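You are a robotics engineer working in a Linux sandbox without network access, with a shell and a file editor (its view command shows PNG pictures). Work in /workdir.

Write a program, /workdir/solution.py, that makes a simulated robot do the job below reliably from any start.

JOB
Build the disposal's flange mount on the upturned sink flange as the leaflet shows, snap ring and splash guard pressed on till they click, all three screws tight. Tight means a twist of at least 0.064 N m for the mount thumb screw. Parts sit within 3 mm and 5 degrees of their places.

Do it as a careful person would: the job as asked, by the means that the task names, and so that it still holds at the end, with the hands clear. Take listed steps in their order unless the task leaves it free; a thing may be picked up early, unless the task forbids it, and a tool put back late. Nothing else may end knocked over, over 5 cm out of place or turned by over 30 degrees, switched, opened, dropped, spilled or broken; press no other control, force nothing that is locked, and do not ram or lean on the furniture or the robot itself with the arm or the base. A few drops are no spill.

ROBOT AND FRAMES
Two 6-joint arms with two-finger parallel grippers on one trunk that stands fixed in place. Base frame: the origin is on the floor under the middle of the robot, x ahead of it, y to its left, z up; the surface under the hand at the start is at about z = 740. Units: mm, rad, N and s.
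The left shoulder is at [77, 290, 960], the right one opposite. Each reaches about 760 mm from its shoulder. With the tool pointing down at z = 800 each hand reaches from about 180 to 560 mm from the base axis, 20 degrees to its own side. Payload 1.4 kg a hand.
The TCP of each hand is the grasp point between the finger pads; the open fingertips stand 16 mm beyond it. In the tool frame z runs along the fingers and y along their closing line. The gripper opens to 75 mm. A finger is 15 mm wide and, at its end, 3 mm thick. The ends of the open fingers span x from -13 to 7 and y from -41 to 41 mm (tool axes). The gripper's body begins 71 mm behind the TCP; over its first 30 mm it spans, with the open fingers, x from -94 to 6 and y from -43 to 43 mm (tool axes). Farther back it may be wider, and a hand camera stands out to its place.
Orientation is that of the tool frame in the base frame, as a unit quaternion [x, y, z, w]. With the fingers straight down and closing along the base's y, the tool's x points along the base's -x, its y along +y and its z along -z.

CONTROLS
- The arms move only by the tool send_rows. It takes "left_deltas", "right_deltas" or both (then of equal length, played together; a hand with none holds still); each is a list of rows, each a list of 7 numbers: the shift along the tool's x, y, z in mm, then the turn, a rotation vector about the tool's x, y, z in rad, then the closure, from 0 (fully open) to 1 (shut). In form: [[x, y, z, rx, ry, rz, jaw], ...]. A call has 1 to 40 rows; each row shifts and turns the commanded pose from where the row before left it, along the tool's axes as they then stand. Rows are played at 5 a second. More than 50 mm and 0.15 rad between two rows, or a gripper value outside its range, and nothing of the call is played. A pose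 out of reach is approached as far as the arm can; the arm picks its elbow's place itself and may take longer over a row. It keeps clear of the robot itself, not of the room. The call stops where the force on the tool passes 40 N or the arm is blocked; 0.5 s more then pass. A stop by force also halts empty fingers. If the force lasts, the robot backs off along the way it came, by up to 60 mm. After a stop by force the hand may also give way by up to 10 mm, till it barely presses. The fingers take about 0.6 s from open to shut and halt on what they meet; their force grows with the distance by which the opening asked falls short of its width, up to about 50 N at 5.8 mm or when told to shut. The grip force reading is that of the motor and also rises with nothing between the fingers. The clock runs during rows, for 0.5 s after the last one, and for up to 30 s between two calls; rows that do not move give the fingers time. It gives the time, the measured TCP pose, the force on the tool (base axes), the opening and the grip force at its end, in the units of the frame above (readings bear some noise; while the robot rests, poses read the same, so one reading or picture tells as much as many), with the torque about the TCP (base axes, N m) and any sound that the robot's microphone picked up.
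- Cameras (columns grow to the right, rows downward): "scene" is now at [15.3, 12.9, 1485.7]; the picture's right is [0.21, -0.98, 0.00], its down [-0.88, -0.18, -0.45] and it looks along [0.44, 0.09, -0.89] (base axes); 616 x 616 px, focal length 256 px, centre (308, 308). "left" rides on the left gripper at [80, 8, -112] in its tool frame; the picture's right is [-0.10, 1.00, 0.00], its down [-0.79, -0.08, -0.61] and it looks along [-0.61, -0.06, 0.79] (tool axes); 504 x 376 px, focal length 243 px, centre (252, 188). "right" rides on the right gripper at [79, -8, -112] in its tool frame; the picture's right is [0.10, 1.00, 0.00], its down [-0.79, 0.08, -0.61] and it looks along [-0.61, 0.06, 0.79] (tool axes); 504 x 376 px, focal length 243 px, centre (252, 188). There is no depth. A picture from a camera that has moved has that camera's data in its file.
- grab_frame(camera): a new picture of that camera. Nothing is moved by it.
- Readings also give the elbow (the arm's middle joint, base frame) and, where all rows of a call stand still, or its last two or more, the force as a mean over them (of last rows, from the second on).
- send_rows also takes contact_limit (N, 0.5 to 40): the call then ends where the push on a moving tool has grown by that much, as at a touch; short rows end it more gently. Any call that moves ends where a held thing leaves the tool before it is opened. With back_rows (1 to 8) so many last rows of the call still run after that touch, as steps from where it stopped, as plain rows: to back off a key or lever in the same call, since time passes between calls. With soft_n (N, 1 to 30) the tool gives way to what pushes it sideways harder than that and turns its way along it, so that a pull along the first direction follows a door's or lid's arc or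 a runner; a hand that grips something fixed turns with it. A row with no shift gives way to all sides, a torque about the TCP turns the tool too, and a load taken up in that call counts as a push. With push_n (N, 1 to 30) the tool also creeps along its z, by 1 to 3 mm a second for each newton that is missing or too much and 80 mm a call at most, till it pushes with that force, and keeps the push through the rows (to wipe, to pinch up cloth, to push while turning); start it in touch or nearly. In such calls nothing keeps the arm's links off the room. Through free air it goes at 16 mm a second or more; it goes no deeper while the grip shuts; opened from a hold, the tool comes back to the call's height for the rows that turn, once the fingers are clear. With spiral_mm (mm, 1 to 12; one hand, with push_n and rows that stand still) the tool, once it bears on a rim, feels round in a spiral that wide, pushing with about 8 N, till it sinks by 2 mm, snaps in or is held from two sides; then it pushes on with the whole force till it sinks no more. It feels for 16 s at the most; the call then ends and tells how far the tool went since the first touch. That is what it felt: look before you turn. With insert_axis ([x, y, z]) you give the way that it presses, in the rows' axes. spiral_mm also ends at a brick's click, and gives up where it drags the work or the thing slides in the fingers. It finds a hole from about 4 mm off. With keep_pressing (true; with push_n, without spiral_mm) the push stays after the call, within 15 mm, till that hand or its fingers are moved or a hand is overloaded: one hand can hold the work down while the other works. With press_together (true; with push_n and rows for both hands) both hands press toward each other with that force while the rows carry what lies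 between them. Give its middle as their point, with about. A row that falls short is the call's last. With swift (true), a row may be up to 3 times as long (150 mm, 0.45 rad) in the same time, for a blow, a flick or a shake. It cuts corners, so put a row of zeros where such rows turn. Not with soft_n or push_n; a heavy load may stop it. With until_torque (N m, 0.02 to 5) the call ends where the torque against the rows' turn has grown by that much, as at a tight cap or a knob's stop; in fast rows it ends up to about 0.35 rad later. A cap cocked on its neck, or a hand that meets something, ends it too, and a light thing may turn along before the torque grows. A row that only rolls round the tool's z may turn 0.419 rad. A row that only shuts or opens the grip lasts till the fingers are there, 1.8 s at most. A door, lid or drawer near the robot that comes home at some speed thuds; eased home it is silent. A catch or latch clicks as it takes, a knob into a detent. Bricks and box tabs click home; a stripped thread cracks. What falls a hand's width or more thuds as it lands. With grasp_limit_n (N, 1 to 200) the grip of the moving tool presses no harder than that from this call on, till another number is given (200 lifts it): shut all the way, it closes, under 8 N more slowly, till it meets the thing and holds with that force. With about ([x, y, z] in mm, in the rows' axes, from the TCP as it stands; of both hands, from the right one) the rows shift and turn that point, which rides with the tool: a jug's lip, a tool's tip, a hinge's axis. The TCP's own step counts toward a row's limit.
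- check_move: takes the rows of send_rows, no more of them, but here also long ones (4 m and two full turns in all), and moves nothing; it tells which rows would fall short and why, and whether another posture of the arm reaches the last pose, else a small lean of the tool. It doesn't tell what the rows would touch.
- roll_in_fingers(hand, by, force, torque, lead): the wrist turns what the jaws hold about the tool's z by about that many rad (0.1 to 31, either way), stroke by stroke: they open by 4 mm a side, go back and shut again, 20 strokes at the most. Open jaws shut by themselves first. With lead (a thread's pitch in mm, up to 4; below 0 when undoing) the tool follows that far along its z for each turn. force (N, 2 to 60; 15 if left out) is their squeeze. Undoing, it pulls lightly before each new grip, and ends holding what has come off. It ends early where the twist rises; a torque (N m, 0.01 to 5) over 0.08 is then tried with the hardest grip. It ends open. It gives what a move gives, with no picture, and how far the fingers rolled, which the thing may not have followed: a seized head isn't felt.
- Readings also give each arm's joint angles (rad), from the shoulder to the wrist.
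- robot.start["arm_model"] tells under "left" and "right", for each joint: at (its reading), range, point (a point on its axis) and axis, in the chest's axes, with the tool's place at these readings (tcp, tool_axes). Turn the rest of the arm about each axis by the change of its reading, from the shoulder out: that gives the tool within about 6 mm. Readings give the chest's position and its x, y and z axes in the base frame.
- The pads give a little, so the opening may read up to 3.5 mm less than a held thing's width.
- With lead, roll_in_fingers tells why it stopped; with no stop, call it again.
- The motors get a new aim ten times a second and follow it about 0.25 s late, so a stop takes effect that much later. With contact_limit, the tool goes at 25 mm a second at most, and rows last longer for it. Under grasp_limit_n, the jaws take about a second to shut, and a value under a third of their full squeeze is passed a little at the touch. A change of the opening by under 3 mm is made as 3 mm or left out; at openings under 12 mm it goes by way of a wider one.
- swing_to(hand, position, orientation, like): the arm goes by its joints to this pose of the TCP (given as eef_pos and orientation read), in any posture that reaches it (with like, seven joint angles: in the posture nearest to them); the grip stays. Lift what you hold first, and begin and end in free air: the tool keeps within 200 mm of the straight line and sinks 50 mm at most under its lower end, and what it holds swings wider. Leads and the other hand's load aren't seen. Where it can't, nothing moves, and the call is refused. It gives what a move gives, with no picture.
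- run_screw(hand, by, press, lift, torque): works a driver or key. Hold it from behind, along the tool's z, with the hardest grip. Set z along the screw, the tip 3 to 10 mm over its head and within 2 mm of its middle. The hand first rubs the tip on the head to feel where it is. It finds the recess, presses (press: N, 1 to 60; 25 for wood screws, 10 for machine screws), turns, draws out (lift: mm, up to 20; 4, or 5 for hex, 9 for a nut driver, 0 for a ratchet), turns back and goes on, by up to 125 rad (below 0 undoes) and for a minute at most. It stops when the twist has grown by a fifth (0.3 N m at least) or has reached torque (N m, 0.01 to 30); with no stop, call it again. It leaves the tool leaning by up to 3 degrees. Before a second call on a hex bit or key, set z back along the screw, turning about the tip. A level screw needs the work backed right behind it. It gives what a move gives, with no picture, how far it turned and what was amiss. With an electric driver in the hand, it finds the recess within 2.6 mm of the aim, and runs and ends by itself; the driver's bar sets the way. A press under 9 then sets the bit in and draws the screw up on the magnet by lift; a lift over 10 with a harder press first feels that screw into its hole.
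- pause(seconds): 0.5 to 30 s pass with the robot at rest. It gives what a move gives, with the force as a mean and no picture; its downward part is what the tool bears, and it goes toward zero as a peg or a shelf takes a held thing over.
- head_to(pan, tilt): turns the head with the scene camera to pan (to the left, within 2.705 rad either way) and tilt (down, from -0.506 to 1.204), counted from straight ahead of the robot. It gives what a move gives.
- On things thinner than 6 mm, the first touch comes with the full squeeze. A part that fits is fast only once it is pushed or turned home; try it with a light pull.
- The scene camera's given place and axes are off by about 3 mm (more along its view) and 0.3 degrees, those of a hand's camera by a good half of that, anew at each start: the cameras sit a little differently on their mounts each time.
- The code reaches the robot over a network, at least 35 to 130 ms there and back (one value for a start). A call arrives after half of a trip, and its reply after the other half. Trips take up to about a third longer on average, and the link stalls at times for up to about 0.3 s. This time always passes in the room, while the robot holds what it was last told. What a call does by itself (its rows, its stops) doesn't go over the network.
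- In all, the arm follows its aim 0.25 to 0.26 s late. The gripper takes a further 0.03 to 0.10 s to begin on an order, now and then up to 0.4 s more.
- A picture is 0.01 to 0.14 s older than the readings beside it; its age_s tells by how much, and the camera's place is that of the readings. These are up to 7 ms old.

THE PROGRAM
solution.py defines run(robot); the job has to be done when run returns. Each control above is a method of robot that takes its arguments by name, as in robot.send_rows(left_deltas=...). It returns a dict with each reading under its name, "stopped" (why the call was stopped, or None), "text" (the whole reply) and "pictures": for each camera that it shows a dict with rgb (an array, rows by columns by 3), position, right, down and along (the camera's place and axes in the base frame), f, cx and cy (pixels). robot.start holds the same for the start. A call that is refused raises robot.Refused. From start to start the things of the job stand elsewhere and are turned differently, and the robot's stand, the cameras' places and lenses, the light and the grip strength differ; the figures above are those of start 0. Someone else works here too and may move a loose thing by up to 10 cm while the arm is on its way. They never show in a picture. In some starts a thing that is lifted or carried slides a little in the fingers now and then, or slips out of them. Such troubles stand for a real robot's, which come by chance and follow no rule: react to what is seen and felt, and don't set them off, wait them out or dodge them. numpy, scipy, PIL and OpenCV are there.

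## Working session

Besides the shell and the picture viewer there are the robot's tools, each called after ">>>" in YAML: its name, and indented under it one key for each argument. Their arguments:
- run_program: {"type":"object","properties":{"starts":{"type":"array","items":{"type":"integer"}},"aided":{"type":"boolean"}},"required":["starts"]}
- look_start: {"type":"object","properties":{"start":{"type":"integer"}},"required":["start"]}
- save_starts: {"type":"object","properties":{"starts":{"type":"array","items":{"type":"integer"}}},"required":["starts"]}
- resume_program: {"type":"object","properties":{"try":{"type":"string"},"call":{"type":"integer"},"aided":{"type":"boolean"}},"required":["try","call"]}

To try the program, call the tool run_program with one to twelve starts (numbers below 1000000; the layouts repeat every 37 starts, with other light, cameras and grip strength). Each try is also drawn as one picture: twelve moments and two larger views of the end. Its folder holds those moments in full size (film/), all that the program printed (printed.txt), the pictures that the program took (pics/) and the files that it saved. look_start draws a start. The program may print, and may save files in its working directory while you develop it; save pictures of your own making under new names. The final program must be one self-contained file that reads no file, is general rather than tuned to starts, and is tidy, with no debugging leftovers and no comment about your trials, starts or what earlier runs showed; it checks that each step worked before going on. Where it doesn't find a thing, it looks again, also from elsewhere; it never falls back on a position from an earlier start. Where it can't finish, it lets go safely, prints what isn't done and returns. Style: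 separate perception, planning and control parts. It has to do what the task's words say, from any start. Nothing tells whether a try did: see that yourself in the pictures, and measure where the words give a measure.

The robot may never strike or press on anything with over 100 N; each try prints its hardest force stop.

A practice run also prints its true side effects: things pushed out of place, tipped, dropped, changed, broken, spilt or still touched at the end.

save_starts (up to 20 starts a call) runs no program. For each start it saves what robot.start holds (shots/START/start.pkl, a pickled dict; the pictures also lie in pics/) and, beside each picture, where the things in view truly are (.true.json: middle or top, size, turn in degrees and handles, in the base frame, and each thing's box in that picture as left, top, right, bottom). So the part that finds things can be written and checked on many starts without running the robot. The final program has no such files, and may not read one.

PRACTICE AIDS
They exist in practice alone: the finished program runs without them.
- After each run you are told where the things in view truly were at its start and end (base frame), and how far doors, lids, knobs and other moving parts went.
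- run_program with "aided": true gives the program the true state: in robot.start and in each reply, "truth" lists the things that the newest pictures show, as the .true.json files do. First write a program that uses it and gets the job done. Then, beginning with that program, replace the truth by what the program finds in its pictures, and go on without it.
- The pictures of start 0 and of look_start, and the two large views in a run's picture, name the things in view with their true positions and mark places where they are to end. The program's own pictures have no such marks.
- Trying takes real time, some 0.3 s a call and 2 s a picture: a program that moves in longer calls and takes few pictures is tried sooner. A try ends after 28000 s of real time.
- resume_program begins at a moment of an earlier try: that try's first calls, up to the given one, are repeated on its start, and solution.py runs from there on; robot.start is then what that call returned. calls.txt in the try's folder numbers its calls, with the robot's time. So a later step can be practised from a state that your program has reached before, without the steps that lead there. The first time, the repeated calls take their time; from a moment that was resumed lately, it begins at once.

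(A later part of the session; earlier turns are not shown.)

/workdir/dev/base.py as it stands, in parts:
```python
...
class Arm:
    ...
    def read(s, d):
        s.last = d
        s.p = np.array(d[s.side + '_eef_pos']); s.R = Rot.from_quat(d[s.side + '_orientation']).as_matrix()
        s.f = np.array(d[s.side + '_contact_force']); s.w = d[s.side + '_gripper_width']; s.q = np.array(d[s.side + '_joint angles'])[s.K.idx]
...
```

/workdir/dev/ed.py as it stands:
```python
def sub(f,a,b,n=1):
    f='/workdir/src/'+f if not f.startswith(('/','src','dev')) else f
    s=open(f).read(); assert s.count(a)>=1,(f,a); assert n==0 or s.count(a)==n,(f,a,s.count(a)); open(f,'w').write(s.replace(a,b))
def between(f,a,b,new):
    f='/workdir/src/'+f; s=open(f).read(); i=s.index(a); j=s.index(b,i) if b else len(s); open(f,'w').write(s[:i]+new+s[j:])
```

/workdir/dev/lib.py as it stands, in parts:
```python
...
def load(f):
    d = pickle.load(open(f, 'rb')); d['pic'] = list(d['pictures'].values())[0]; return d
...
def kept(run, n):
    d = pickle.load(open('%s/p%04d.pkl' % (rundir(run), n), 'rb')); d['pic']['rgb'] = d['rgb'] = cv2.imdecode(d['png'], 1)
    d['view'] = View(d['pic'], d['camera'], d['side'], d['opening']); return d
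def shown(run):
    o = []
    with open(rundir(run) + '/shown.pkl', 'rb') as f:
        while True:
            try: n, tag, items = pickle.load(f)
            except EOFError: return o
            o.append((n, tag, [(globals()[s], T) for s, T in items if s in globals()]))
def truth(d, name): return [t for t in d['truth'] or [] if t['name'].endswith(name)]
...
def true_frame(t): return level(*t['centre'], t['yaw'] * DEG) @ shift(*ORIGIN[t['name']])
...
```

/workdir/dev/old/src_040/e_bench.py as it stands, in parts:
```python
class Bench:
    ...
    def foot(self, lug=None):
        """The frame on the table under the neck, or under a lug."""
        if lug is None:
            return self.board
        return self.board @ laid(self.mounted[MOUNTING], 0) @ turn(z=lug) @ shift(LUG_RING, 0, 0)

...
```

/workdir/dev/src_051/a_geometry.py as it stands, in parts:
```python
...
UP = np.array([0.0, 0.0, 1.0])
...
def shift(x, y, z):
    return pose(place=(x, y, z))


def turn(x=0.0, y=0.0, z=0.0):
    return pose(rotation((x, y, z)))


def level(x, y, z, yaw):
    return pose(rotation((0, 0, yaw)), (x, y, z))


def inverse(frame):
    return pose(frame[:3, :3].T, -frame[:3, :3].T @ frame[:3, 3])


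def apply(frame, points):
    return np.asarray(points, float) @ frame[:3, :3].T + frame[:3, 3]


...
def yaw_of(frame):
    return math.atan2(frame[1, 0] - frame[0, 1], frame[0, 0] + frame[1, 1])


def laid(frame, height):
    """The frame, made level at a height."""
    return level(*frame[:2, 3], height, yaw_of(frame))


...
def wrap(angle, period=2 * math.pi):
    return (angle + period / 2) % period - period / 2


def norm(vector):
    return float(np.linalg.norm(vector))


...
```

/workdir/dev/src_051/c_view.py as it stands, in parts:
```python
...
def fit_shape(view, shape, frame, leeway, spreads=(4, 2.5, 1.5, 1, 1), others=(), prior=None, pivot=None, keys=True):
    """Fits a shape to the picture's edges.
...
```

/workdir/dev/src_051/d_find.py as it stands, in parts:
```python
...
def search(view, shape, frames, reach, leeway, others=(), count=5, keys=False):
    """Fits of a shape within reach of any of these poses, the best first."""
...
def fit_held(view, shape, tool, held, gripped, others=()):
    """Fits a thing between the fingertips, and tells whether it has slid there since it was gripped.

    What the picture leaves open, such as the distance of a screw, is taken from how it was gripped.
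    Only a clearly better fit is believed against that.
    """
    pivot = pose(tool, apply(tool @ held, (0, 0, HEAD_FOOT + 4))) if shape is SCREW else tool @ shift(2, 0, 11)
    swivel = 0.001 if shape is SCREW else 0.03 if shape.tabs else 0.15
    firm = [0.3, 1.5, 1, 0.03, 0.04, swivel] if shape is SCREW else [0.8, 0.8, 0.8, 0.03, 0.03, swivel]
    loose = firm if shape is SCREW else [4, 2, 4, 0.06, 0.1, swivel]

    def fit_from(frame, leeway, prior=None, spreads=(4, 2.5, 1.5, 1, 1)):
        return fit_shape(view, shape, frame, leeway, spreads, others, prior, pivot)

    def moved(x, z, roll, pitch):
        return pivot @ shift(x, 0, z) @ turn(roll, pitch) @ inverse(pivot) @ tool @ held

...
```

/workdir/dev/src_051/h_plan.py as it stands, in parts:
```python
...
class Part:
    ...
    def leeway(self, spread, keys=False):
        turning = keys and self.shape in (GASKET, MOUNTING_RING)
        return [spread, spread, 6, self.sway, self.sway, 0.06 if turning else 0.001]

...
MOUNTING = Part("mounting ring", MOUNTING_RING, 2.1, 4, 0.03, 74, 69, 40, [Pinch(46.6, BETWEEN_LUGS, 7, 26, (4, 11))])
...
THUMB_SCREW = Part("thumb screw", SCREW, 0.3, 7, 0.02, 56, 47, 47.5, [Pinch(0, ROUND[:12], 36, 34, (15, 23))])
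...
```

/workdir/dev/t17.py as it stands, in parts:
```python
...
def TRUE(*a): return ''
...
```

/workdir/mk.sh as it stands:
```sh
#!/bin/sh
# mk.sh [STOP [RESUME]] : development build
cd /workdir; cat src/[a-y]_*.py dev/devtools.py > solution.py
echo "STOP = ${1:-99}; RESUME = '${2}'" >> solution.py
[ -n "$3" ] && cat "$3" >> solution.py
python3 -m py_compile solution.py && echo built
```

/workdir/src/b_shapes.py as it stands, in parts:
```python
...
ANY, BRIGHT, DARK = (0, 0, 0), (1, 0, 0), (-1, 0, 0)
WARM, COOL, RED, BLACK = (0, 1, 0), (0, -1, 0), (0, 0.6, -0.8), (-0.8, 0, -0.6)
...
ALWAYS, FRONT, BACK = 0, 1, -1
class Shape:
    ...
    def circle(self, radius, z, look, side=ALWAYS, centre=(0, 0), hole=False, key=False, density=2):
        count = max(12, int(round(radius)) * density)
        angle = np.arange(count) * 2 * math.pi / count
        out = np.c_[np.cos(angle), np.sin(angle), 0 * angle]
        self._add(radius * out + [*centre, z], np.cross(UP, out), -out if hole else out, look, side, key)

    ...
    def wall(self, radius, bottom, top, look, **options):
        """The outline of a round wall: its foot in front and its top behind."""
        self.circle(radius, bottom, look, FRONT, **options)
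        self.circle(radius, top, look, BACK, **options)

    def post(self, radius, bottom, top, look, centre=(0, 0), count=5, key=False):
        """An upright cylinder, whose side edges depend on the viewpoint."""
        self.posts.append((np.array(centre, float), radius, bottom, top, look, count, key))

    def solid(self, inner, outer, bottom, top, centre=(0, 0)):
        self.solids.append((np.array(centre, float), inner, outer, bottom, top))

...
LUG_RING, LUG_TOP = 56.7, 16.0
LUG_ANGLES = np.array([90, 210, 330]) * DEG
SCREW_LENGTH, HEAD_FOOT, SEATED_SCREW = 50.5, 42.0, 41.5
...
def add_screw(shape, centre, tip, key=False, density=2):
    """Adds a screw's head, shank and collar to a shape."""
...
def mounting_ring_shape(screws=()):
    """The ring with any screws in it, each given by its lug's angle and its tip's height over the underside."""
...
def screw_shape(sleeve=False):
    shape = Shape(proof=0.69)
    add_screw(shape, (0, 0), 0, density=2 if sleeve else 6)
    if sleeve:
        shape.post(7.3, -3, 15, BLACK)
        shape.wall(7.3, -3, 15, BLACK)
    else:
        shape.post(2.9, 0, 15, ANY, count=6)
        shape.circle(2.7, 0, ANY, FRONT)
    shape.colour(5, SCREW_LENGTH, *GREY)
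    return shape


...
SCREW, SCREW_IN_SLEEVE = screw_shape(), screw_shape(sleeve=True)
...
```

```bash
cd /workdir && cat src/e_bench.py; for r in 051 052; do for d in runs/${r}_*; do echo -n "$(basename $d): "; grep -h 'attempts' $d/out.txt | awk '{printf "%s ", $NF}'; grep -c TROUBLE $d/out.txt; done; done
```

```text
class Bench:
    """What is known of the things on the table.

    Loose parts are kept as sightings, each a score and a pose; mounted parts as their poses on the board,
    and the screws as their heights in the lugs of the mounting ring.
    """

    def __init__(self, parts):
        self.board, self.trays = None, np.zeros((0, 2))
        self.sightings, self.mounted, self.screws = {part: [] for part in parts}, {}, {}

    @property
    def ring_yaw(self):
        """How the mounting ring is turned on the board."""
        return yaw_of(self.mounted[MOUNTING])

    @ring_yaw.setter
    def ring_yaw(self, yaw):
        self.mounted[MOUNTING] = level(*self.mounted[MOUNTING][:3, 3], yaw)

    def foot(self, lug=None):
        """The frame on the table under the neck, or under a lug."""
        if lug is None:
            return self.board
        return self.board @ turn(z=self.ring_yaw + lug) @ shift(LUG_RING, 0, 0)

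    def place_of(self, part, lug=None):
        return self.board @ self.mounted[part] if lug is None else self.foot(lug) @ shift(0, 0, self.screws[lug])

    def stack(self, without=None):
        """The board and what is on it, but for one part or one lug's screw, as shapes with their poses."""
        return ([(BOARD, self.board)]
                + [(part.shape, self.place_of(part)) for part in self.mounted if part is not without]
                + [(SCREW, self.place_of(THUMB_SCREW, lug)) for lug in self.screws if lug != without])

    def around(self, frame):
        """The things that a hand has to keep clear of when it takes the part at this pose."""
        return self.stack() + [(part.resting_shape, place) for part, sightings in self.sightings.items()
                               for score, place in sightings if score > 0.6 and norm(place[:2, 3] - frame[:2, 3]) > 30]

    def see_board(self, view, others=(), near=None):
        """Fits the board and notes its pose; None if it is not in view."""
        if near is None:
            near, others = self.board, list(others) + self.stack()[1:]
        fit = find_board(view, near, others)
        LOG('      board', fit and 'sup %.2f merit %.2f %s' % (fit.support, fit.merit, fmt(fit.frame)), TRUE('flange'))  # dev
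        if fit:
            SHOW(view, 'board', [(BOARD, fit.frame)])  # dev
            self.board = fit.frame
        return fit

    def track_board(self, view, others=()):
        """The same from close by, where little of it shows, after a short move of the hand."""
        fit = fit_shape(view, BOARD, self.board, [2, 2, 1, 0.006, 0.006, 0.008], (3, 2, 1.2, 1),
                        list(others) + self.stack()[1:])
        LOG('      track', 'sup %.2f share %.2f key %.2f %s' % (fit.support, fit.share, fit.keyed, fmt(fit.frame)), TRUE('flange'))  # dev
        if fit.support < 0.6 or fit.share < 0.15:
            return self.see_board(view, others)
        SHOW(view, 'track', [(BOARD, fit.frame)])  # dev
        self.board = fit.frame
        return fit

    def see_mounted(self, view, part, lug=None, play=1.5):
        """Fits a mounted part near its noted place, in a view in which the board has been seen."""
        leeway = [1.0, 1.0, play, 0.03, 0.03, part.leeway(0, True)[5]]
        fit = fit_shape(view, part.shape, self.place_of(part, lug), leeway,
                        others=self.stack(part if lug is None else lug))
        LOG('      mounted', part.name, 'sup %.2f share %.2f' % (fit.support, fit.share), fmt(inverse(self.board) @ fit.frame), TRUE(part.name, True))  # dev
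        SHOW(view, 'mounted', [(part.shape, fit.frame)])  # dev
        return fit

    def see_lugs(self, view, others=()):
        """Notes how the mounting ring, with its screws, is turned now; tells whether that is clear."""
        shape = mounting_ring_shape([(lug, height - MOUNTING.seat) for lug, height in self.screws.items()])
        others = list(others) + [thing for thing in self.stack(MOUNTING) if thing[0] is not SCREW]
        fits = []
        for change in sorted(range(-56, 57, 7), key=abs):
            frame = self.board @ level(0, 0, MOUNTING.seat, self.ring_yaw + change * DEG)
            fits.append(fit_shape(view, shape, frame, [1, 1, 0.15, 0.002, 0.002, 0.05], others=others))
            if fits[-1].keyed > 0.6:
                break
        best = max(fits, key=lambda fit: fit.keyed)
        rival = max([fit.keyed for fit in fits if abs(yaw_of(inverse(best.frame) @ fit.frame)) > 8 * DEG] + [0.23])
        clear = best.keyed > min(0.45, 1.3 * rival)
        if clear:
            self.mounted[MOUNTING] = laid(inverse(self.board) @ best.frame, MOUNTING.seat)
        LOG('      lugs', 'sup %.2f key %.2f rival %.2f n %d' % (best.support, best.keyed, rival, len(fits)), fmt(inverse(self.board) @ best.frame), TRUE('mounting ring', True))  # dev
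        SHOW(view, 'lugs', [(MOUNTING_RING, best.frame)])  # dev
        return clear

    def confirm(self, views, part, lug, yaw):
        """Notes a part as mounted if it looks so in most of the first three views that show the board."""
        notes, key = (self.mounted, part) if lug is None else (self.screws, lug)
        notes[key], supports = level(0, 0, part.seat, yaw) if lug is None else part.seat, []
        for view in itertools.islice(filter(self.see_board, views), 3):
            if MOUNTING in self.mounted:
                self.see_lugs(view)
            fit = self.see_mounted(view, part, lug, play=3.0 if lug is None else 1.5)
            place = inverse(self.board) @ fit.frame
            supports.append(fit.support * (abs(place[2, 3] - part.seat) < 4.5 and tilt_of(place) < 4 * DEG))
        if np.median(supports or [0]) < 0.55:
            del notes[key]
        return key in notes

    def note(self, part, frame, score):
        """Adds a sighting, which replaces those at the same place and inherits their scores."""
        score += self.forget(part, frame)
        self.sightings[part].append((score, frame))

    def forget(self, part, frame):
        same = [norm(place[:2, 3] - frame[:2, 3]) < 25 for _, place in self.sightings[part]]
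        score = sum(score for (score, _), here in zip(self.sightings[part], same) if here)
        self.sightings[part] = [sighting for sighting, here in zip(self.sightings[part], same) if not here]
        return score

    def find(self, view, part, near, reach, count=5):
        """The good fits of a loose part within reach of a point, the best first, one for each place."""
        found = []
        for fit in search(view, part.resting_shape, [shift(*near[:2], TABLE + part.lying)], reach, part.leeway(10),
                          self.stack(), count):
            place = fit.frame[:3, 3]
            if (fit.support > fit.shape.proof and fit.merit > 0.45 and norm(place[:2] - self.board[:2, 3]) > 90
                    and place[0] < 700 and all(norm(place - other.frame[:3, 3]) > 25 for other in found)):
                found.append(fit)
                LOG('      found', part.name, 'sup %.2f merit %.2f' % (fit.support, fit.merit), fmt(fit.frame), TRUE(part.name))  # dev
        SHOW(view, 'find', [(part.resting_shape, fit.frame) for fit in found])  # dev
        return found

    def find_near(self, view, part, near):
        """The fit of a loose part at a point, or not far from it if it has been moved; or None."""
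        return next(iter(self.find(view, part, near, 25) or self.find(view, part, near, 140, 8)), None)

    def find_fallen(self, view, part, near):
        """The fit of a part that has fallen near a point and may lie aslant, or None."""
        leeway, others = [10, 10, 10, 0.15, 0.15, 0.001], self.stack()
        fits = [fit for fit in search(view, part.shape, tumbled(near), 130, leeway, others, 30)
                if fit.elevation > 20 * DEG]
        fits = sorted((polish(fit, leeway, others) for fit in fits[:4]), key=lambda fit: -fit.merit)
        for fit in fits[:2]: LOG('      fallen', part.name, 'sup %.2f merit %.2f' % (fit.support, fit.merit), fmt(fit.frame), TRUE(part.name))  # dev
        SHOW(view, 'fallen', [(part.shape, fit.frame) for fit in fits[:1]])  # dev
        return fits[0] if fits and fits[0].merit > 0.6 and fits[0].elevation > 20 * DEG else None

    def scan(self, view, near, parts):
        """Notes the trays and the loose parts that a wide view shows."""
        self.trays = np.vstack([self.trays, tray_points(view)])
        for part in parts:
            for fit in self.find(view, part, near, 330, 14 if part.shape is SCREW else 6):
                self.note(part, fit.frame, fit.merit)

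    def refit(self, view, part, frame):
        """A loose part's pose, from a view close to where it was last seen; None if it is not there."""
        shape, others = part.resting_shape, self.stack()
        fits = [fit_shape(view, shape, frame, part.leeway(4, True), others=others)]
        if fits[0].support < 0.7:
            fits += search(view, shape, [frame], 20, part.leeway(6, True), others, 4, keys=True)
        fit = max(fits, key=lambda fit: fit.merit)
        LOG('      refit', part.name, 'sup %.2f first %.2f share %.2f' % (fit.support, fits[0].support, fit.share), fmt(fit.frame), TRUE(part.name))  # dev
        SHOW(view, 'refit', [(shape, fit.frame)])  # dev
        return fit.frame if fit.support > shape.proof - 0.15 else None
051_start100: 1 1 1 2 1 1 1 1 2
051_start101: 1 1 1 1 7 1 3 1 1
051_start102: 1 1 1 1 1 1 1 1 0
051_start103: 1 1 1 1 1 1 1 1 0
051_start104: 1 1 1 2 1 1 3 1 1
051_start105: 1 1 1 2 1 1 1 1 0
051_start106: 1 1 1 1 1 1 1 1 1
051_start107: 1 1 1 1 1 1 1 1 0
051_start108: 1 1 1 1 2 1 1 1 1
051_start109: 1 1 1 1 1 1 1 1 4
051_start110: 1 1 1 1 1 1 1 1 1
051_start111: 1 1 1 1 1 1 2 1 0
052_start112: 1 1 1 1 1 1 1 1 1
052_start113: 1 1 1 1 1 1 1 2 0
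052_start114: 1 1 1 1 1 1 4 1 0
052_start115: 1 1 1 1 1 1 1 1 1
052_start116: 1 1 1 1 1 1 1 1 0
052_start117: 1 1 2 1 1 1 1 2 0
052_start118: 1 1 1 1 1 1 1 1 1
052_start119: 1 1 5 2 1 1 1 1 0
052_start120: 1 1 1 1 1 1 1 1 3
052_start121: 1 1 1 1 1 2 1 2 0
052_start122: 1 1 1 1 1 1 1 1 0
052_start146: 1 1 1 1 1 1 1 1 0
```

```bash
cd /workdir && cat dev/t21.py; cat dev/lib.py | head -60; cat dev/devtools.py | head -80
```

```text
"""collect held screw views"""
exec(open('/workdir/dev/lib.py').read())
import re
cases=[]
for run in sorted(sum((glob.glob('runs/%s_start*'%r) for r in sys.argv[1:]),[])):
    run=run.split('/')[1]; S=shown(run); held={n:i[0] for n,t,i in S if t=='held'}; boards={n:i[0][1] for n,t,i in S if t in('board','track')}; lugs={n:i[0][1] for n,t,i in S if t=='lugs'}
    k=0
    for l in open('runs/%s/out.txt'%run):
        if 'gripped' in l: k+=1; first=None
        m=re.search(r'(\d+) +held (.*) open (\S+) sup (\S+) slid \[(.*?)\]',l)
        if not m: continue
        n=int(m[1]); shape,frame=held[n]
        if shape is not SCREW: continue
        d=kept(run,n); f=truth(d,'flange')
        v=np.array(m[5].split(),float); h=inverse(d['tool'])@frame; g=pose(rotation(-v[3:]/57)@h[:3,:3],h[:3,3]-v[:3])
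        if first is None: first=g
        true=None; tilt=None
        if f and n in boards:
            ts=[t for t in truth(d,'screw')]; rel=apply(inverse(boards[n])@frame,(0,0,25.5)); B=true_frame(f[0]); B=B@turn(z=round(wrap(yaw_of(boards[n])-yaw_of(B))/(math.pi/2))*math.pi/2)
            ts.sort(key=lambda t:norm(apply(inverse(B),t['centre'])-rel))
            if ts: true=apply(inverse(B),ts[0]['centre']); tilt=ts[0]['tilt']
        cases.append(dict(run=run,k=k,n=n,held=h,gripped=first,board=boards.get(n),ring=lugs.get(n),true=true,tilt=tilt,sup=float(m[4])))
pickle.dump(cases,open('dev/screws.pkl','wb')); print(len(cases))
import pickle, glob, sys, time, os
from PIL import Image
def LOG(*a): pass
for _f in sorted(glob.glob('/workdir/src/[a-y]_*.py')): exec(compile(open(_f).read(), _f, 'exec'))
np.set_printoptions(precision=2, suppress=True, linewidth=170)
def load(f):
    d = pickle.load(open(f, 'rb')); d['pic'] = list(d['pictures'].values())[0]; return d
def rundir(run): return run if run.startswith("/") else "/workdir/runs/" + run if os.path.isdir("/workdir/runs/" + run) else glob.glob("/workdir/runs/%s*" % run)[0]
def kept(run, n):
    d = pickle.load(open('%s/p%04d.pkl' % (rundir(run), n), 'rb')); d['pic']['rgb'] = d['rgb'] = cv2.imdecode(d['png'], 1)
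    d['view'] = View(d['pic'], d['camera'], d['side'], d['opening']); return d
def shown(run):
    o = []
    with open(rundir(run) + '/shown.pkl', 'rb') as f:
        while True:
            try: n, tag, items = pickle.load(f)
            except EOFError: return o
            o.append((n, tag, [(globals()[s], T) for s, T in items if s in globals()]))
def truth(d, name): return [t for t in d['truth'] or [] if t['name'].endswith(name)]
def overlay(view, rgb, items, sc=3, crop=True, size=None, dot=14):
    im = cv2.resize(rgb, None, fx=sc, fy=sc, interpolation=cv2.INTER_CUBIC); allp = [np.zeros((0, 2))]
    for k, (shape, frame, *o) in enumerate(items):
        rows, px, out = view.expect(shape, frame, *(o or [[(s, T) for j, (s, T, *_) in enumerate(items) if j != k]]))
        if shape is not BOARD or len(items) == 1: allp.append(px)
        for (u, v), r in zip(px, rows): cv2.circle(im, (int((u * sc - .5) * 16), int((v * sc - .5) * 16)), dot, (255, 0, 255) if not r[13] else (0, 255, 255), -1, cv2.LINE_AA, 4)
    px = np.vstack(allp)
    if crop and len(px):
        a = np.maximum((px.min(0) - 20) * sc, 0).astype(int); b = ((px.max(0) + 20) * sc).astype(int); im = im[a[1]:b[1], a[0]:b[0]]
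    if size: k = size / max(im.shape[:2]); im = cv2.resize(im, None, fx=k, fy=k, interpolation=cv2.INTER_AREA if k < 1 else cv2.INTER_CUBIC)
    return im
def sheet(ims, cols, out='/workdir/m.png', rot=True, labels=None):
    H = max(m.shape[0] for m in ims); W = max(m.shape[1] for m in ims)
    o = np.zeros((H * ((len(ims) + cols - 1) // cols), W * cols, 3), np.uint8)
    for i, m in enumerate(ims):
        m = np.ascontiguousarray(m[::-1, ::-1] if rot else m)
        if labels: cv2.putText(m, str(labels[i]), (3, 14), 0, 0.5, (255, 255, 0), 1, cv2.LINE_AA)
        o[(i // cols) * H:(i // cols) * H + m.shape[0], (i % cols) * W:(i % cols) * W + m.shape[1]] = m
    Image.fromarray(o).save(out)
ORIGIN = {'upturned sink flange': (0, 0, -37), 'mounting ring': (0, -6.5, -8), 'backup ring': (0, 0, -6),'fiber gasket': (-8, 0, -8), 'snap ring': (-1, 0, -7.5), 'splash guard': (0, 0, -10.5), 'mount thumb screw': (0, 0, -25.5)}
def true_frame(t): return level(*t['centre'], t['yaw'] * DEG) @ shift(*ORIGIN[t['name']])
def fmt(T): return '[%.1f %.1f %.1f | yaw %.1f tilt %.1f,%.1f]' % (*T[:3, 3], yaw_of(T if T[2, 2] > 0 else T @ DOWN) / DEG, *(T[:2, 2] * np.sign(T[2, 2]) / DEG))
def rawview(pic, side, opening):
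    return View(pic, pose(Rotation.from_matrix(np.c_[pic['right'], pic['down'], pic['along']]).as_matrix(), pic['position']), side, opening)
def restore(path):
    named = {k: v for k, v in globals().items() if isinstance(v, (Shape, Part))} | {k + str(i): p for k, v in globals().items() if isinstance(v, Part) for i, p in enumerate([*v.pinches, v.spare]) if p}
    class U(pickle.Unpickler):
        def persistent_load(self, k): return None if k == 'robot' else (named | globals())[k.split()[-1]]
    return U(open(path, 'rb')).load()[1]


import pickle, sys, os, io, time, traceback
np.set_printoptions(precision=2, suppress=True, linewidth=250)
_out = open('out.txt', 'w')
SPY = [None]
def LOG(*a): print('%4d' % (SPY[0].n if SPY[0] else 0), *a, file=_out); _out.flush()
ORIGIN = {'upturned sink flange': (0, 0, -37), 'mounting ring': (0, -6.5, -8), 'backup ring': (0, 0, -6),
          'fiber gasket': (-8, 0, -8), 'snap ring': (-1, 0, -7.5), 'splash guard': (0, 0, -10.5), 'mount thumb screw': (0, 0, -25.5)}
def true_frame(t): return level(*t['centre'], t['yaw'] * DEG) @ shift(*ORIGIN[t['name']])
def fmt(T): return '[%.1f %.1f %.1f | yaw %.1f tilt %.1f,%.1f]' % (*T[:3, 3], yaw_of(T if T[2, 2] > 0 else T @ DOWN) / DEG, *(T[:2, 2] * np.sign(T[2, 2]) / DEG))
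def TRUE(name, rel=False):
    ts = SPY[0].truth or []; b = [t for t in ts if t['name'] == 'upturned sink flange']; o = []
    for t in ts:
        if t['name'].endswith(name):
            T = true_frame(t)
            if rel and b:
                T = inverse(true_frame(b[0])) @ T
                if norm(T[:2, 3]) > 120: continue
            o.append('(%.0f %.0f %.0f y%.0f t%d)' % (*T[:3, 3], yaw_of(T) / DEG, t['tilt']))
    return 'TRUE ' + ' '.join(o) if o else ''
class Spy:
    def __init__(s, robot): s.r = robot; s.start = robot.start; s.Refused = robot.Refused; s.n = 0; s.truth = None; s.clock = 0; SPY[0] = s
    def __getattr__(s, k):
        if k.startswith('__'): raise AttributeError(k)
        def call(**kw):
            s.n += 1
            try: d = getattr(s.r, k)(**kw)
            except s.Refused as e: LOG('   REFUSED', k, e); raise
            if k == 'grab_frame': s.truth = d.get('truth'); s.pic = list(d['pictures'].values())[0]
            else:
                s.clock = d.get('clock', s.clock); s.last = d
                extra = [l for l in d['text'].split('\n') if not l.startswith(('clock', 'left_', 'right_', 'chest', 'head pan', 'left joints allow', 'right joints allow', 'stops so far', 'hardest press of base'))]
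                if extra: LOG('   [t=%.0f %s %s]' % (s.clock, k, {a: b for a, b in kw.items() if a in ('until_torque', 'push_n', 'contact_limit')}), extra)
            return d
        return call
def KEEP(hand, view):
    s = SPY[0]; view.n = s.n
    pickle.dump(dict(png=cv2.imencode('.png', s.pic['rgb'])[1], pic={k: v for k, v in s.pic.items() if k != 'rgb'}, camera=view.camera, side=hand.side, opening=hand.opening, tool=hand.tool, joints=hand.joints, way=hand.way, truth=s.truth), open('p%04d.pkl' % s.n, 'wb'))
def SHOW(view, tag, items):
    names = {id(v): k for k, v in globals().items() if isinstance(v, Shape)}
    with open('shown.pkl', 'ab') as f: pickle.dump((view.n, tag, [(names[id(s)], T) for s, T in items]), f)
def _named(): return {k: v for k, v in globals().items() if isinstance(v, (Shape, Part))} | {k + str(i): p for k, v in globals().items() if isinstance(v, Part) for i, p in enumerate([*v.pinches, v.spare]) if p}
def CHECKPOINT(job, name):
    ids = {id(v): k for k, v in _named().items()}; ids[id(SPY[0])] = 'robot'
    class P(pickle.Pickler):
        def persistent_id(self, o):
            if id(o) in ids: return ids[id(o)]
            if isinstance(o, type) and o.__name__ in globals() and globals()[o.__name__] is o and o.__module__ == __name__: return 'class ' + o.__name__
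    with open('ck%04d.pkl' % SPY[0].n, 'wb') as f: P(f).dump((SPY[0].n, job))
    LOG('CHECKPOINT', name, 't=%.0f' % SPY[0].clock)
def RESTORE(robot, path):
    class U(pickle.Unpickler):
        def persistent_load(self, k): return robot if k == 'robot' else (_named() | globals())[k.split()[-1]]
    robot.n, job = U(open(path, 'rb')).load(); return job
```

```bash
cd /workdir && cat > dev/t25.py <<'EOF'
"""bias of the ring's fit relative to the board's, in the hover views of screws"""
exec(open('/workdir/dev/lib.py').read())
cases=[c for c in pickle.load(open('dev/screws.pkl','rb')) if c['ring'] is not None and c['true'] is not None and c['run'][:3]!='047']
out=[]
for c in cases[::2]:
    d=kept(c['run'],c['n']); f=truth(d,'flange'); r=truth(d,'mounting ring')
    if not f or not r: continue
    B=true_frame(f[0]); B=B@turn(z=round(wrap(yaw_of(c['board'])-yaw_of(B))/(math.pi/2))*math.pi/2)
    Rt=inverse(B)@true_frame(r[0]); Re=inverse(c['board'])@c['ring']
    R=(inverse(c['board'])@d['tool'])[:3,:3]; x=R[:,0]*[1,1,0]; x/=norm(x); y=np.cross(UP,x)
    s=apply(inverse(c['board'])@d['tool']@c['held'],(0,0,25.5)); es=s-c['true']
    lug=lambda T:min((apply(T,(LUG_RING*math.cos(a),LUG_RING*math.sin(a),0)) for a in LUG_ANGLES),key=lambda p:norm(p[:2]-s[:2]))
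    Rc=level(0,0,0,yaw_of(Re))
    e=lug(Re)-lug(Rt); e0=lug(Rc)-lug(Rt); rad=s*[1,1,0]/norm(s[:2])
    out.append([es@x,es@y,e@x,e@y,e0@x,e0@y,Re[:3,3]@x,Rt[:3,3]@x,es@rad,e@rad,e0@rad,x@rad])
o=np.array(out); print(len(o)); print('screw x y | lug(fit) x y | lug(centred) x y | ring est x, true x | radial: screw, lug, lug centred, x.rad'); print(o.mean(0)); print(o.std(0))
print('rel centred',(o[:,0]-o[:,4]).mean(),(o[:,0]-o[:,4]).std(),(o[:,1]-o[:,5]).mean(),(o[:,1]-o[:,5]).std())
print('rel fit',(o[:,0]-o[:,2]).mean(),(o[:,0]-o[:,2]).std(),(o[:,1]-o[:,3]).mean(),(o[:,1]-o[:,3]).std())
print(f[0],r[0])
EOF
timeout 550 python3 dev/t25.py
```

```text
299
screw x y | lug(fit) x y | lug(centred) x y | ring est x, true x | radial: screw, lug, lug centred, x.rad
[ 1.75  0.26  0.46  0.14  0.07  0.2   0.39 -0.16  0.91  0.5   0.4   0.29]
[1.3  0.58 0.64 0.68 0.77 0.89 0.56 0.69 1.56 0.53 0.7  0.65]
rel centred 1.6831193383848282 1.3456007048137633 0.060283237280537555 0.7503285229488201
rel fit 1.2947278879368445 1.2906054146161428 0.12091676779536853 0.5614834632032412
{'name': 'upturned sink flange', 'centre': [370.0, 77.0, 777.0], 'size': [200.0, 200.0, 74.0], 'yaw': -72.0, 'tilt': 0, 'foot_top_z': [740.0, 814.0]} {'name': 'mounting ring', 'centre': [362.0, 78.0, 788.0], 'size': [112.0, 114.0, 16.0], 'yaw': 89.0, 'tilt': 0, 'foot_top_z': [780.0, 796.0]}
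```

```bash
cd /workdir && rm -rf dev/src_052 && cp -r src dev/src_052 && python3 - <<'EOF'
exec(open('dev/ed.py').read())
between('b_shapes.py','def add_screw(','def mounting_ring_shape(','''def add_screw(shape, centre, tip, key=False, density=2):
    """Adds a screw's head, shank and collar to a shape."""
    collar, foot, top = tip + 17.6, tip + HEAD_FOOT, tip + SCREW_LENGTH
    shape.circle(9.85, top - 0.5, ANY, centre=centre, key=key, density=density)
    shape.circle(9.85, foot - 0.6, ANY, FRONT, centre, key=key)
    shape.post(9.75, foot, top, ANY, centre, 3, key)
    shape.post(2.85, collar, foot, ANY, centre, 7, key)
    shape.circle(5.1, collar, ANY, centre=centre, key=key, density=density)
    shape.solid(-1, 9.7, foot, top, centre)
    shape.solid(-1, 2.8, tip, top, centre)
    shape.solid(-1, 5, collar - 2, collar, centre)


''')
EOF
cat dev/ed.py; sed -n '/^def add_screw/,/^def guard_shape/p' src/b_shapes.py | head -30
```

```text
def sub(f,a,b,n=1):
    f='/workdir/src/'+f if not f.startswith(('/','src','dev')) else f
    s=open(f).read(); assert s.count(a)>=1,(f,a); assert n==0 or s.count(a)==n,(f,a,s.count(a)); open(f,'w').write(s.replace(a,b))
def between(f,a,b,new):
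    f='/workdir/src/'+f; s=open(f).read(); i=s.index(a); j=s.index(b,i) if b else len(s); open(f,'w').write(s[:i]+new+s[j:])
def add_screw(shape, centre, tip, key=False, density=2):
    """Adds a screw's head, shank and collar to a shape."""
    collar, foot, top = tip + 17.6, tip + HEAD_FOOT, tip + SCREW_LENGTH
    shape.circle(9.85, top - 0.5, ANY, centre=centre, key=key, density=density)
    shape.circle(9.85, foot - 0.6, ANY, FRONT, centre, key=key)
    shape.post(9.75, foot, top, ANY, centre, 3, key)
    shape.post(2.85, collar, foot, ANY, centre, 7, key)
    shape.circle(5.1, collar, ANY, centre=centre, key=key, density=density)
    shape.solid(-1, 9.7, foot, top, centre)
    shape.solid(-1, 2.8, tip, top, centre)
    shape.solid(-1, 5, collar - 2, collar, centre)


def mounting_ring_shape(screws=()):
    """The ring with any screws in it, each given by its lug's angle and its tip's height over the underside."""
    shape, top = Shape(folds=3), LUG_TOP - 0.7
    centres = LUG_RING * np.c_[np.cos(LUG_ANGLES), np.sin(LUG_ANGLES)]
    shape.wall(50.3, 0.3, top, WARM)
    shape.circle(50.4, top + 0.2, BRIGHT, FRONT)
    shape.wall(42.6, 1, top, WARM, hole=True)
    shape.circle(42.5, top - 0.8, BRIGHT, FRONT, hole=True)
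    shape.solid(42.6, 50.3, 0, top)
    for centre in centres:
        shape.wall(6.8, 0.5, top, WARM, centre=centre, key=True)
        shape.circle(6.85, top, BRIGHT, FRONT, centre, key=True)
        shape.wall(3.35, top - 1.1, top - 0.1, BRIGHT, centre=centre, hole=True, key=True)
        shape.post(6.7, 0, top, WARM, centre, count=3, key=True)
        shape.solid(4.2, 6.8, 0, top, centre)
    places = shape.rows[:, :2]
    off_wall = np.linalg.norm(places, axis=1) > 51.1
```

```bash
cd /workdir && python3 - <<'EOF'
exec(open('dev/ed.py').read())
sub('b_shapes.py','''        shape.post(7.3, -3, 15, BLACK)
        shape.wall(7.3, -3, 15, BLACK)''','''        shape.post(7.2, -2.3, 16, BLACK)
        shape.wall(7.2, -2.3, 16, BLACK)''')
sub('b_shapes.py','shape.circle(2.7, 0, ANY, FRONT)','shape.circle(2.7, 0, BRIGHT, FRONT)')
sub('d_find.py','[0.3, 1.5, 1, 0.03, 0.04, swivel]','[0.3, 1.5, 1, 0.03, 0.03, swivel]')
sub('e_bench.py','''        return self.board @ turn(z=self.ring_yaw + lug) @ shift(LUG_RING, 0, 0)''','''        return self.board @ laid(self.mounted[MOUNTING], 0) @ turn(z=lug) @ shift(LUG_RING, 0, 0)''')
EOF
cat src/a_geometry.py | sed -n 1,91p
cat > dev/t26.py <<'EOF'
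"""old vs new screw shapes in find / mounted views"""
exec(open('/workdir/dev/lib.py').read())
OLD=dict(globals()); exec(open('dev/src_052/b_shapes.py').read(),OLD)
o={k:[] for k in('find','refit','mounted')}
for run in sorted(glob.glob('runs/052_start*')):
    run=run.split('/')[1]; S=shown(run); boards={n:i[0][1] for n,t,i in S if t in('board','track')}; k=0
    for n,t,i in S:
        if t not in o: continue
        for s,T in i:
            if s not in (SCREW,SCREW_IN_SLEEVE): continue
            k+=1
            if t=='mounted' and k%5: continue
            d=kept(run,n); ts=truth(d,'screw'); 
            ok=min([norm(np.array(x['centre'][:2])-T[:2,3]) for x in ts]+[99])<15
            name='SCREW' if s is SCREW else 'SCREW_IN_SLEEVE'
            lee=[1,1,1.5,.03,.03,.001] if t=='mounted' else THUMB_SCREW.leeway(4,True)
            a=fit_shape(d['view'],OLD[name],T,lee); b=fit_shape(d['view'],s,T,lee)
            o[t].append([ok,a.support,b.support,(b.frame-a.frame)[2,3]])
for t,v in o.items():
    v=np.array(v)
    for ok in (1,0):
        w=v[v[:,0]==ok]
        if len(w): print(t,ok,len(w),w.mean(0),'p5',np.percentile(w,5,axis=0),'max',w.max(0))
EOF
timeout 550 python3 dev/t26.py
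```

```text
"""Builds the disposal's flange mount on the upturned sink flange.

Units are mm, rad and N. A pose is a 4 x 4 matrix. The parts of this file:
geometry, perception, planning, control, and the job itself.
"""
import itertools
import math
from collections import Counter
from dataclasses import dataclass
from typing import Optional, Sequence

import cv2
import numpy as np
from scipy.spatial.transform import Rotation

# ======================================================================
# Geometry
# ======================================================================

TABLE = 740.0
CHEST_FRONT, CHEST_TOP = 158.0, 878.0
UP = np.array([0.0, 0.0, 1.0])
DEG = math.pi / 180


def rotation(vector):
    return cv2.Rodrigues(np.array(vector, float))[0]


def rotation_vector(matrix):
    return Rotation.from_matrix(matrix[:3, :3]).as_rotvec()


def pose(matrix=np.eye(3), place=(0, 0, 0)):
    result = np.eye(4)
    result[:3, :3], result[:3, 3] = matrix[:3, :3], place
    return result


def shift(x, y, z):
    return pose(place=(x, y, z))


def turn(x=0.0, y=0.0, z=0.0):
    return pose(rotation((x, y, z)))


def level(x, y, z, yaw):
    return pose(rotation((0, 0, yaw)), (x, y, z))


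def inverse(frame):
    return pose(frame[:3, :3].T, -frame[:3, :3].T @ frame[:3, 3])


def apply(frame, points):
    return np.asarray(points, float) @ frame[:3, :3].T + frame[:3, 3]


def nudged(frame, step):
    """The frame, shifted by step[:3] and turned about its origin by step[3:]."""
    return pose(rotation(step[3:]) @ frame[:3, :3], frame[:3, 3] + step[:3])


def offset(frame, origin):
    """The step that nudges origin to frame."""
    return np.r_[frame[:3, 3] - origin[:3, 3], rotation_vector(frame[:3, :3] @ origin[:3, :3].T)]


def yaw_of(frame):
    return math.atan2(frame[1, 0] - frame[0, 1], frame[0, 0] + frame[1, 1])


def laid(frame, height):
    """The frame, made level at a height."""
    return level(*frame[:2, 3], height, yaw_of(frame))


def tilt_of(frame):
    return math.acos(min(1.0, abs(frame[2, 2])))


def wrap(angle, period=2 * math.pi):
    return (angle + period / 2) % period - period / 2


def norm(vector):
    return float(np.linalg.norm(vector))


DOWN = turn(y=math.pi)
find 1 90 [ 1.    0.84  0.84 -0.5 ] p5 [ 1.    0.75  0.73 -2.23] max [1.   0.95 0.94 1.47]
find 0 11 [ 0.    0.85  0.85 -0.54] p5 [ 0.    0.78  0.78 -1.64] max [0.   0.9  0.91 0.31]
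refit 1 112 [ 1.    0.86  0.87 -0.57] p5 [ 1.    0.78  0.77 -1.78] max [1.   0.94 0.93 1.98]
refit 0 9 [ 0.    0.87  0.87 -1.37] p5 [ 0.    0.83  0.83 -1.77] max [ 0.    0.9   0.89 -0.8 ]
mounted 1 99 [ 1.    0.72  0.71 -0.59] p5 [ 1.    0.63  0.64 -1.32] max [1.   0.86 0.84 1.71]
mounted 0 9 [ 0.    0.76  0.75 -0.76] p5 [ 0.    0.7   0.72 -1.33] max [0.   0.82 0.77 0.97]
```

```bash
cd /workdir && python3 - <<'EOF'
import re,glob,numpy as np
o=[]
for f in glob.glob('runs/05[12]_start*/out.txt'):
    for l in open(f):
        m=re.search(r'mounted .*screw sup (\S+) share \S+ \[(\S+) (\S+) (\S+) .*TRUE (.*)',l)
        if m:
            p=np.array(m.group(2,3,4),float); ts=[np.array(t.split()[:3],float) for t in re.findall(r'\((.*?)\)',m[5])]
            t=min(ts,key=lambda t:np.linalg.norm(t-p))
            if np.linalg.norm(t-p)<8: o.append(p-t)
o=np.array(o); print(len(o),o.mean(0),o.std(0))
EOF
grep -n "THUMB_SCREW =" -A6 src/h_plan.py; grep -n "BY_HEAD =" -A3 src/h_plan.py
```

```text
1080 [-0.02666667 -0.05527778 -1.10472222] [0.82037254 0.81479941 1.51649752]
110:THUMB_SCREW = Part("thumb screw", SCREW, 0.3, 7, 0.02, 56, 47, 47.5, [Pinch(0, ROUND[:12], 36, 34, (15, 23))])
111-SPLASH_GUARD = Part("splash guard", GUARD, 0.5, 4, 0.03, 74, 68, 68, [Pinch(35.6, ROUND, 13.5, 22, (1.5, 8))])
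112-PARTS = FIBER_GASKET, BACKUP, MOUNTING, SNAP, THUMB_SCREW, SPLASH_GUARD
113-
114-
115-class Arm:
116-    """Tells how well one arm can take a pose.
101:BY_HEAD = Pinch(0, ROUND[:12], 39.5, 34, (15, 23))
102-FIBER_GASKET = Part("fiber gasket", GASKET, 0.3, 11, 0.08, 74, 35, 34,
103-                    [Pinch(74.3, [0], 5, 22, (0.7, 6)), Pinch(74.3, [0], 4, 32, (12, 20), edgewise=True)],
104-                    Pinch(51, ROUND[3:-2], -0.5, 34, (13, 21)))
```

```bash
cd /workdir && ./mk.sh
```

```text
built
```

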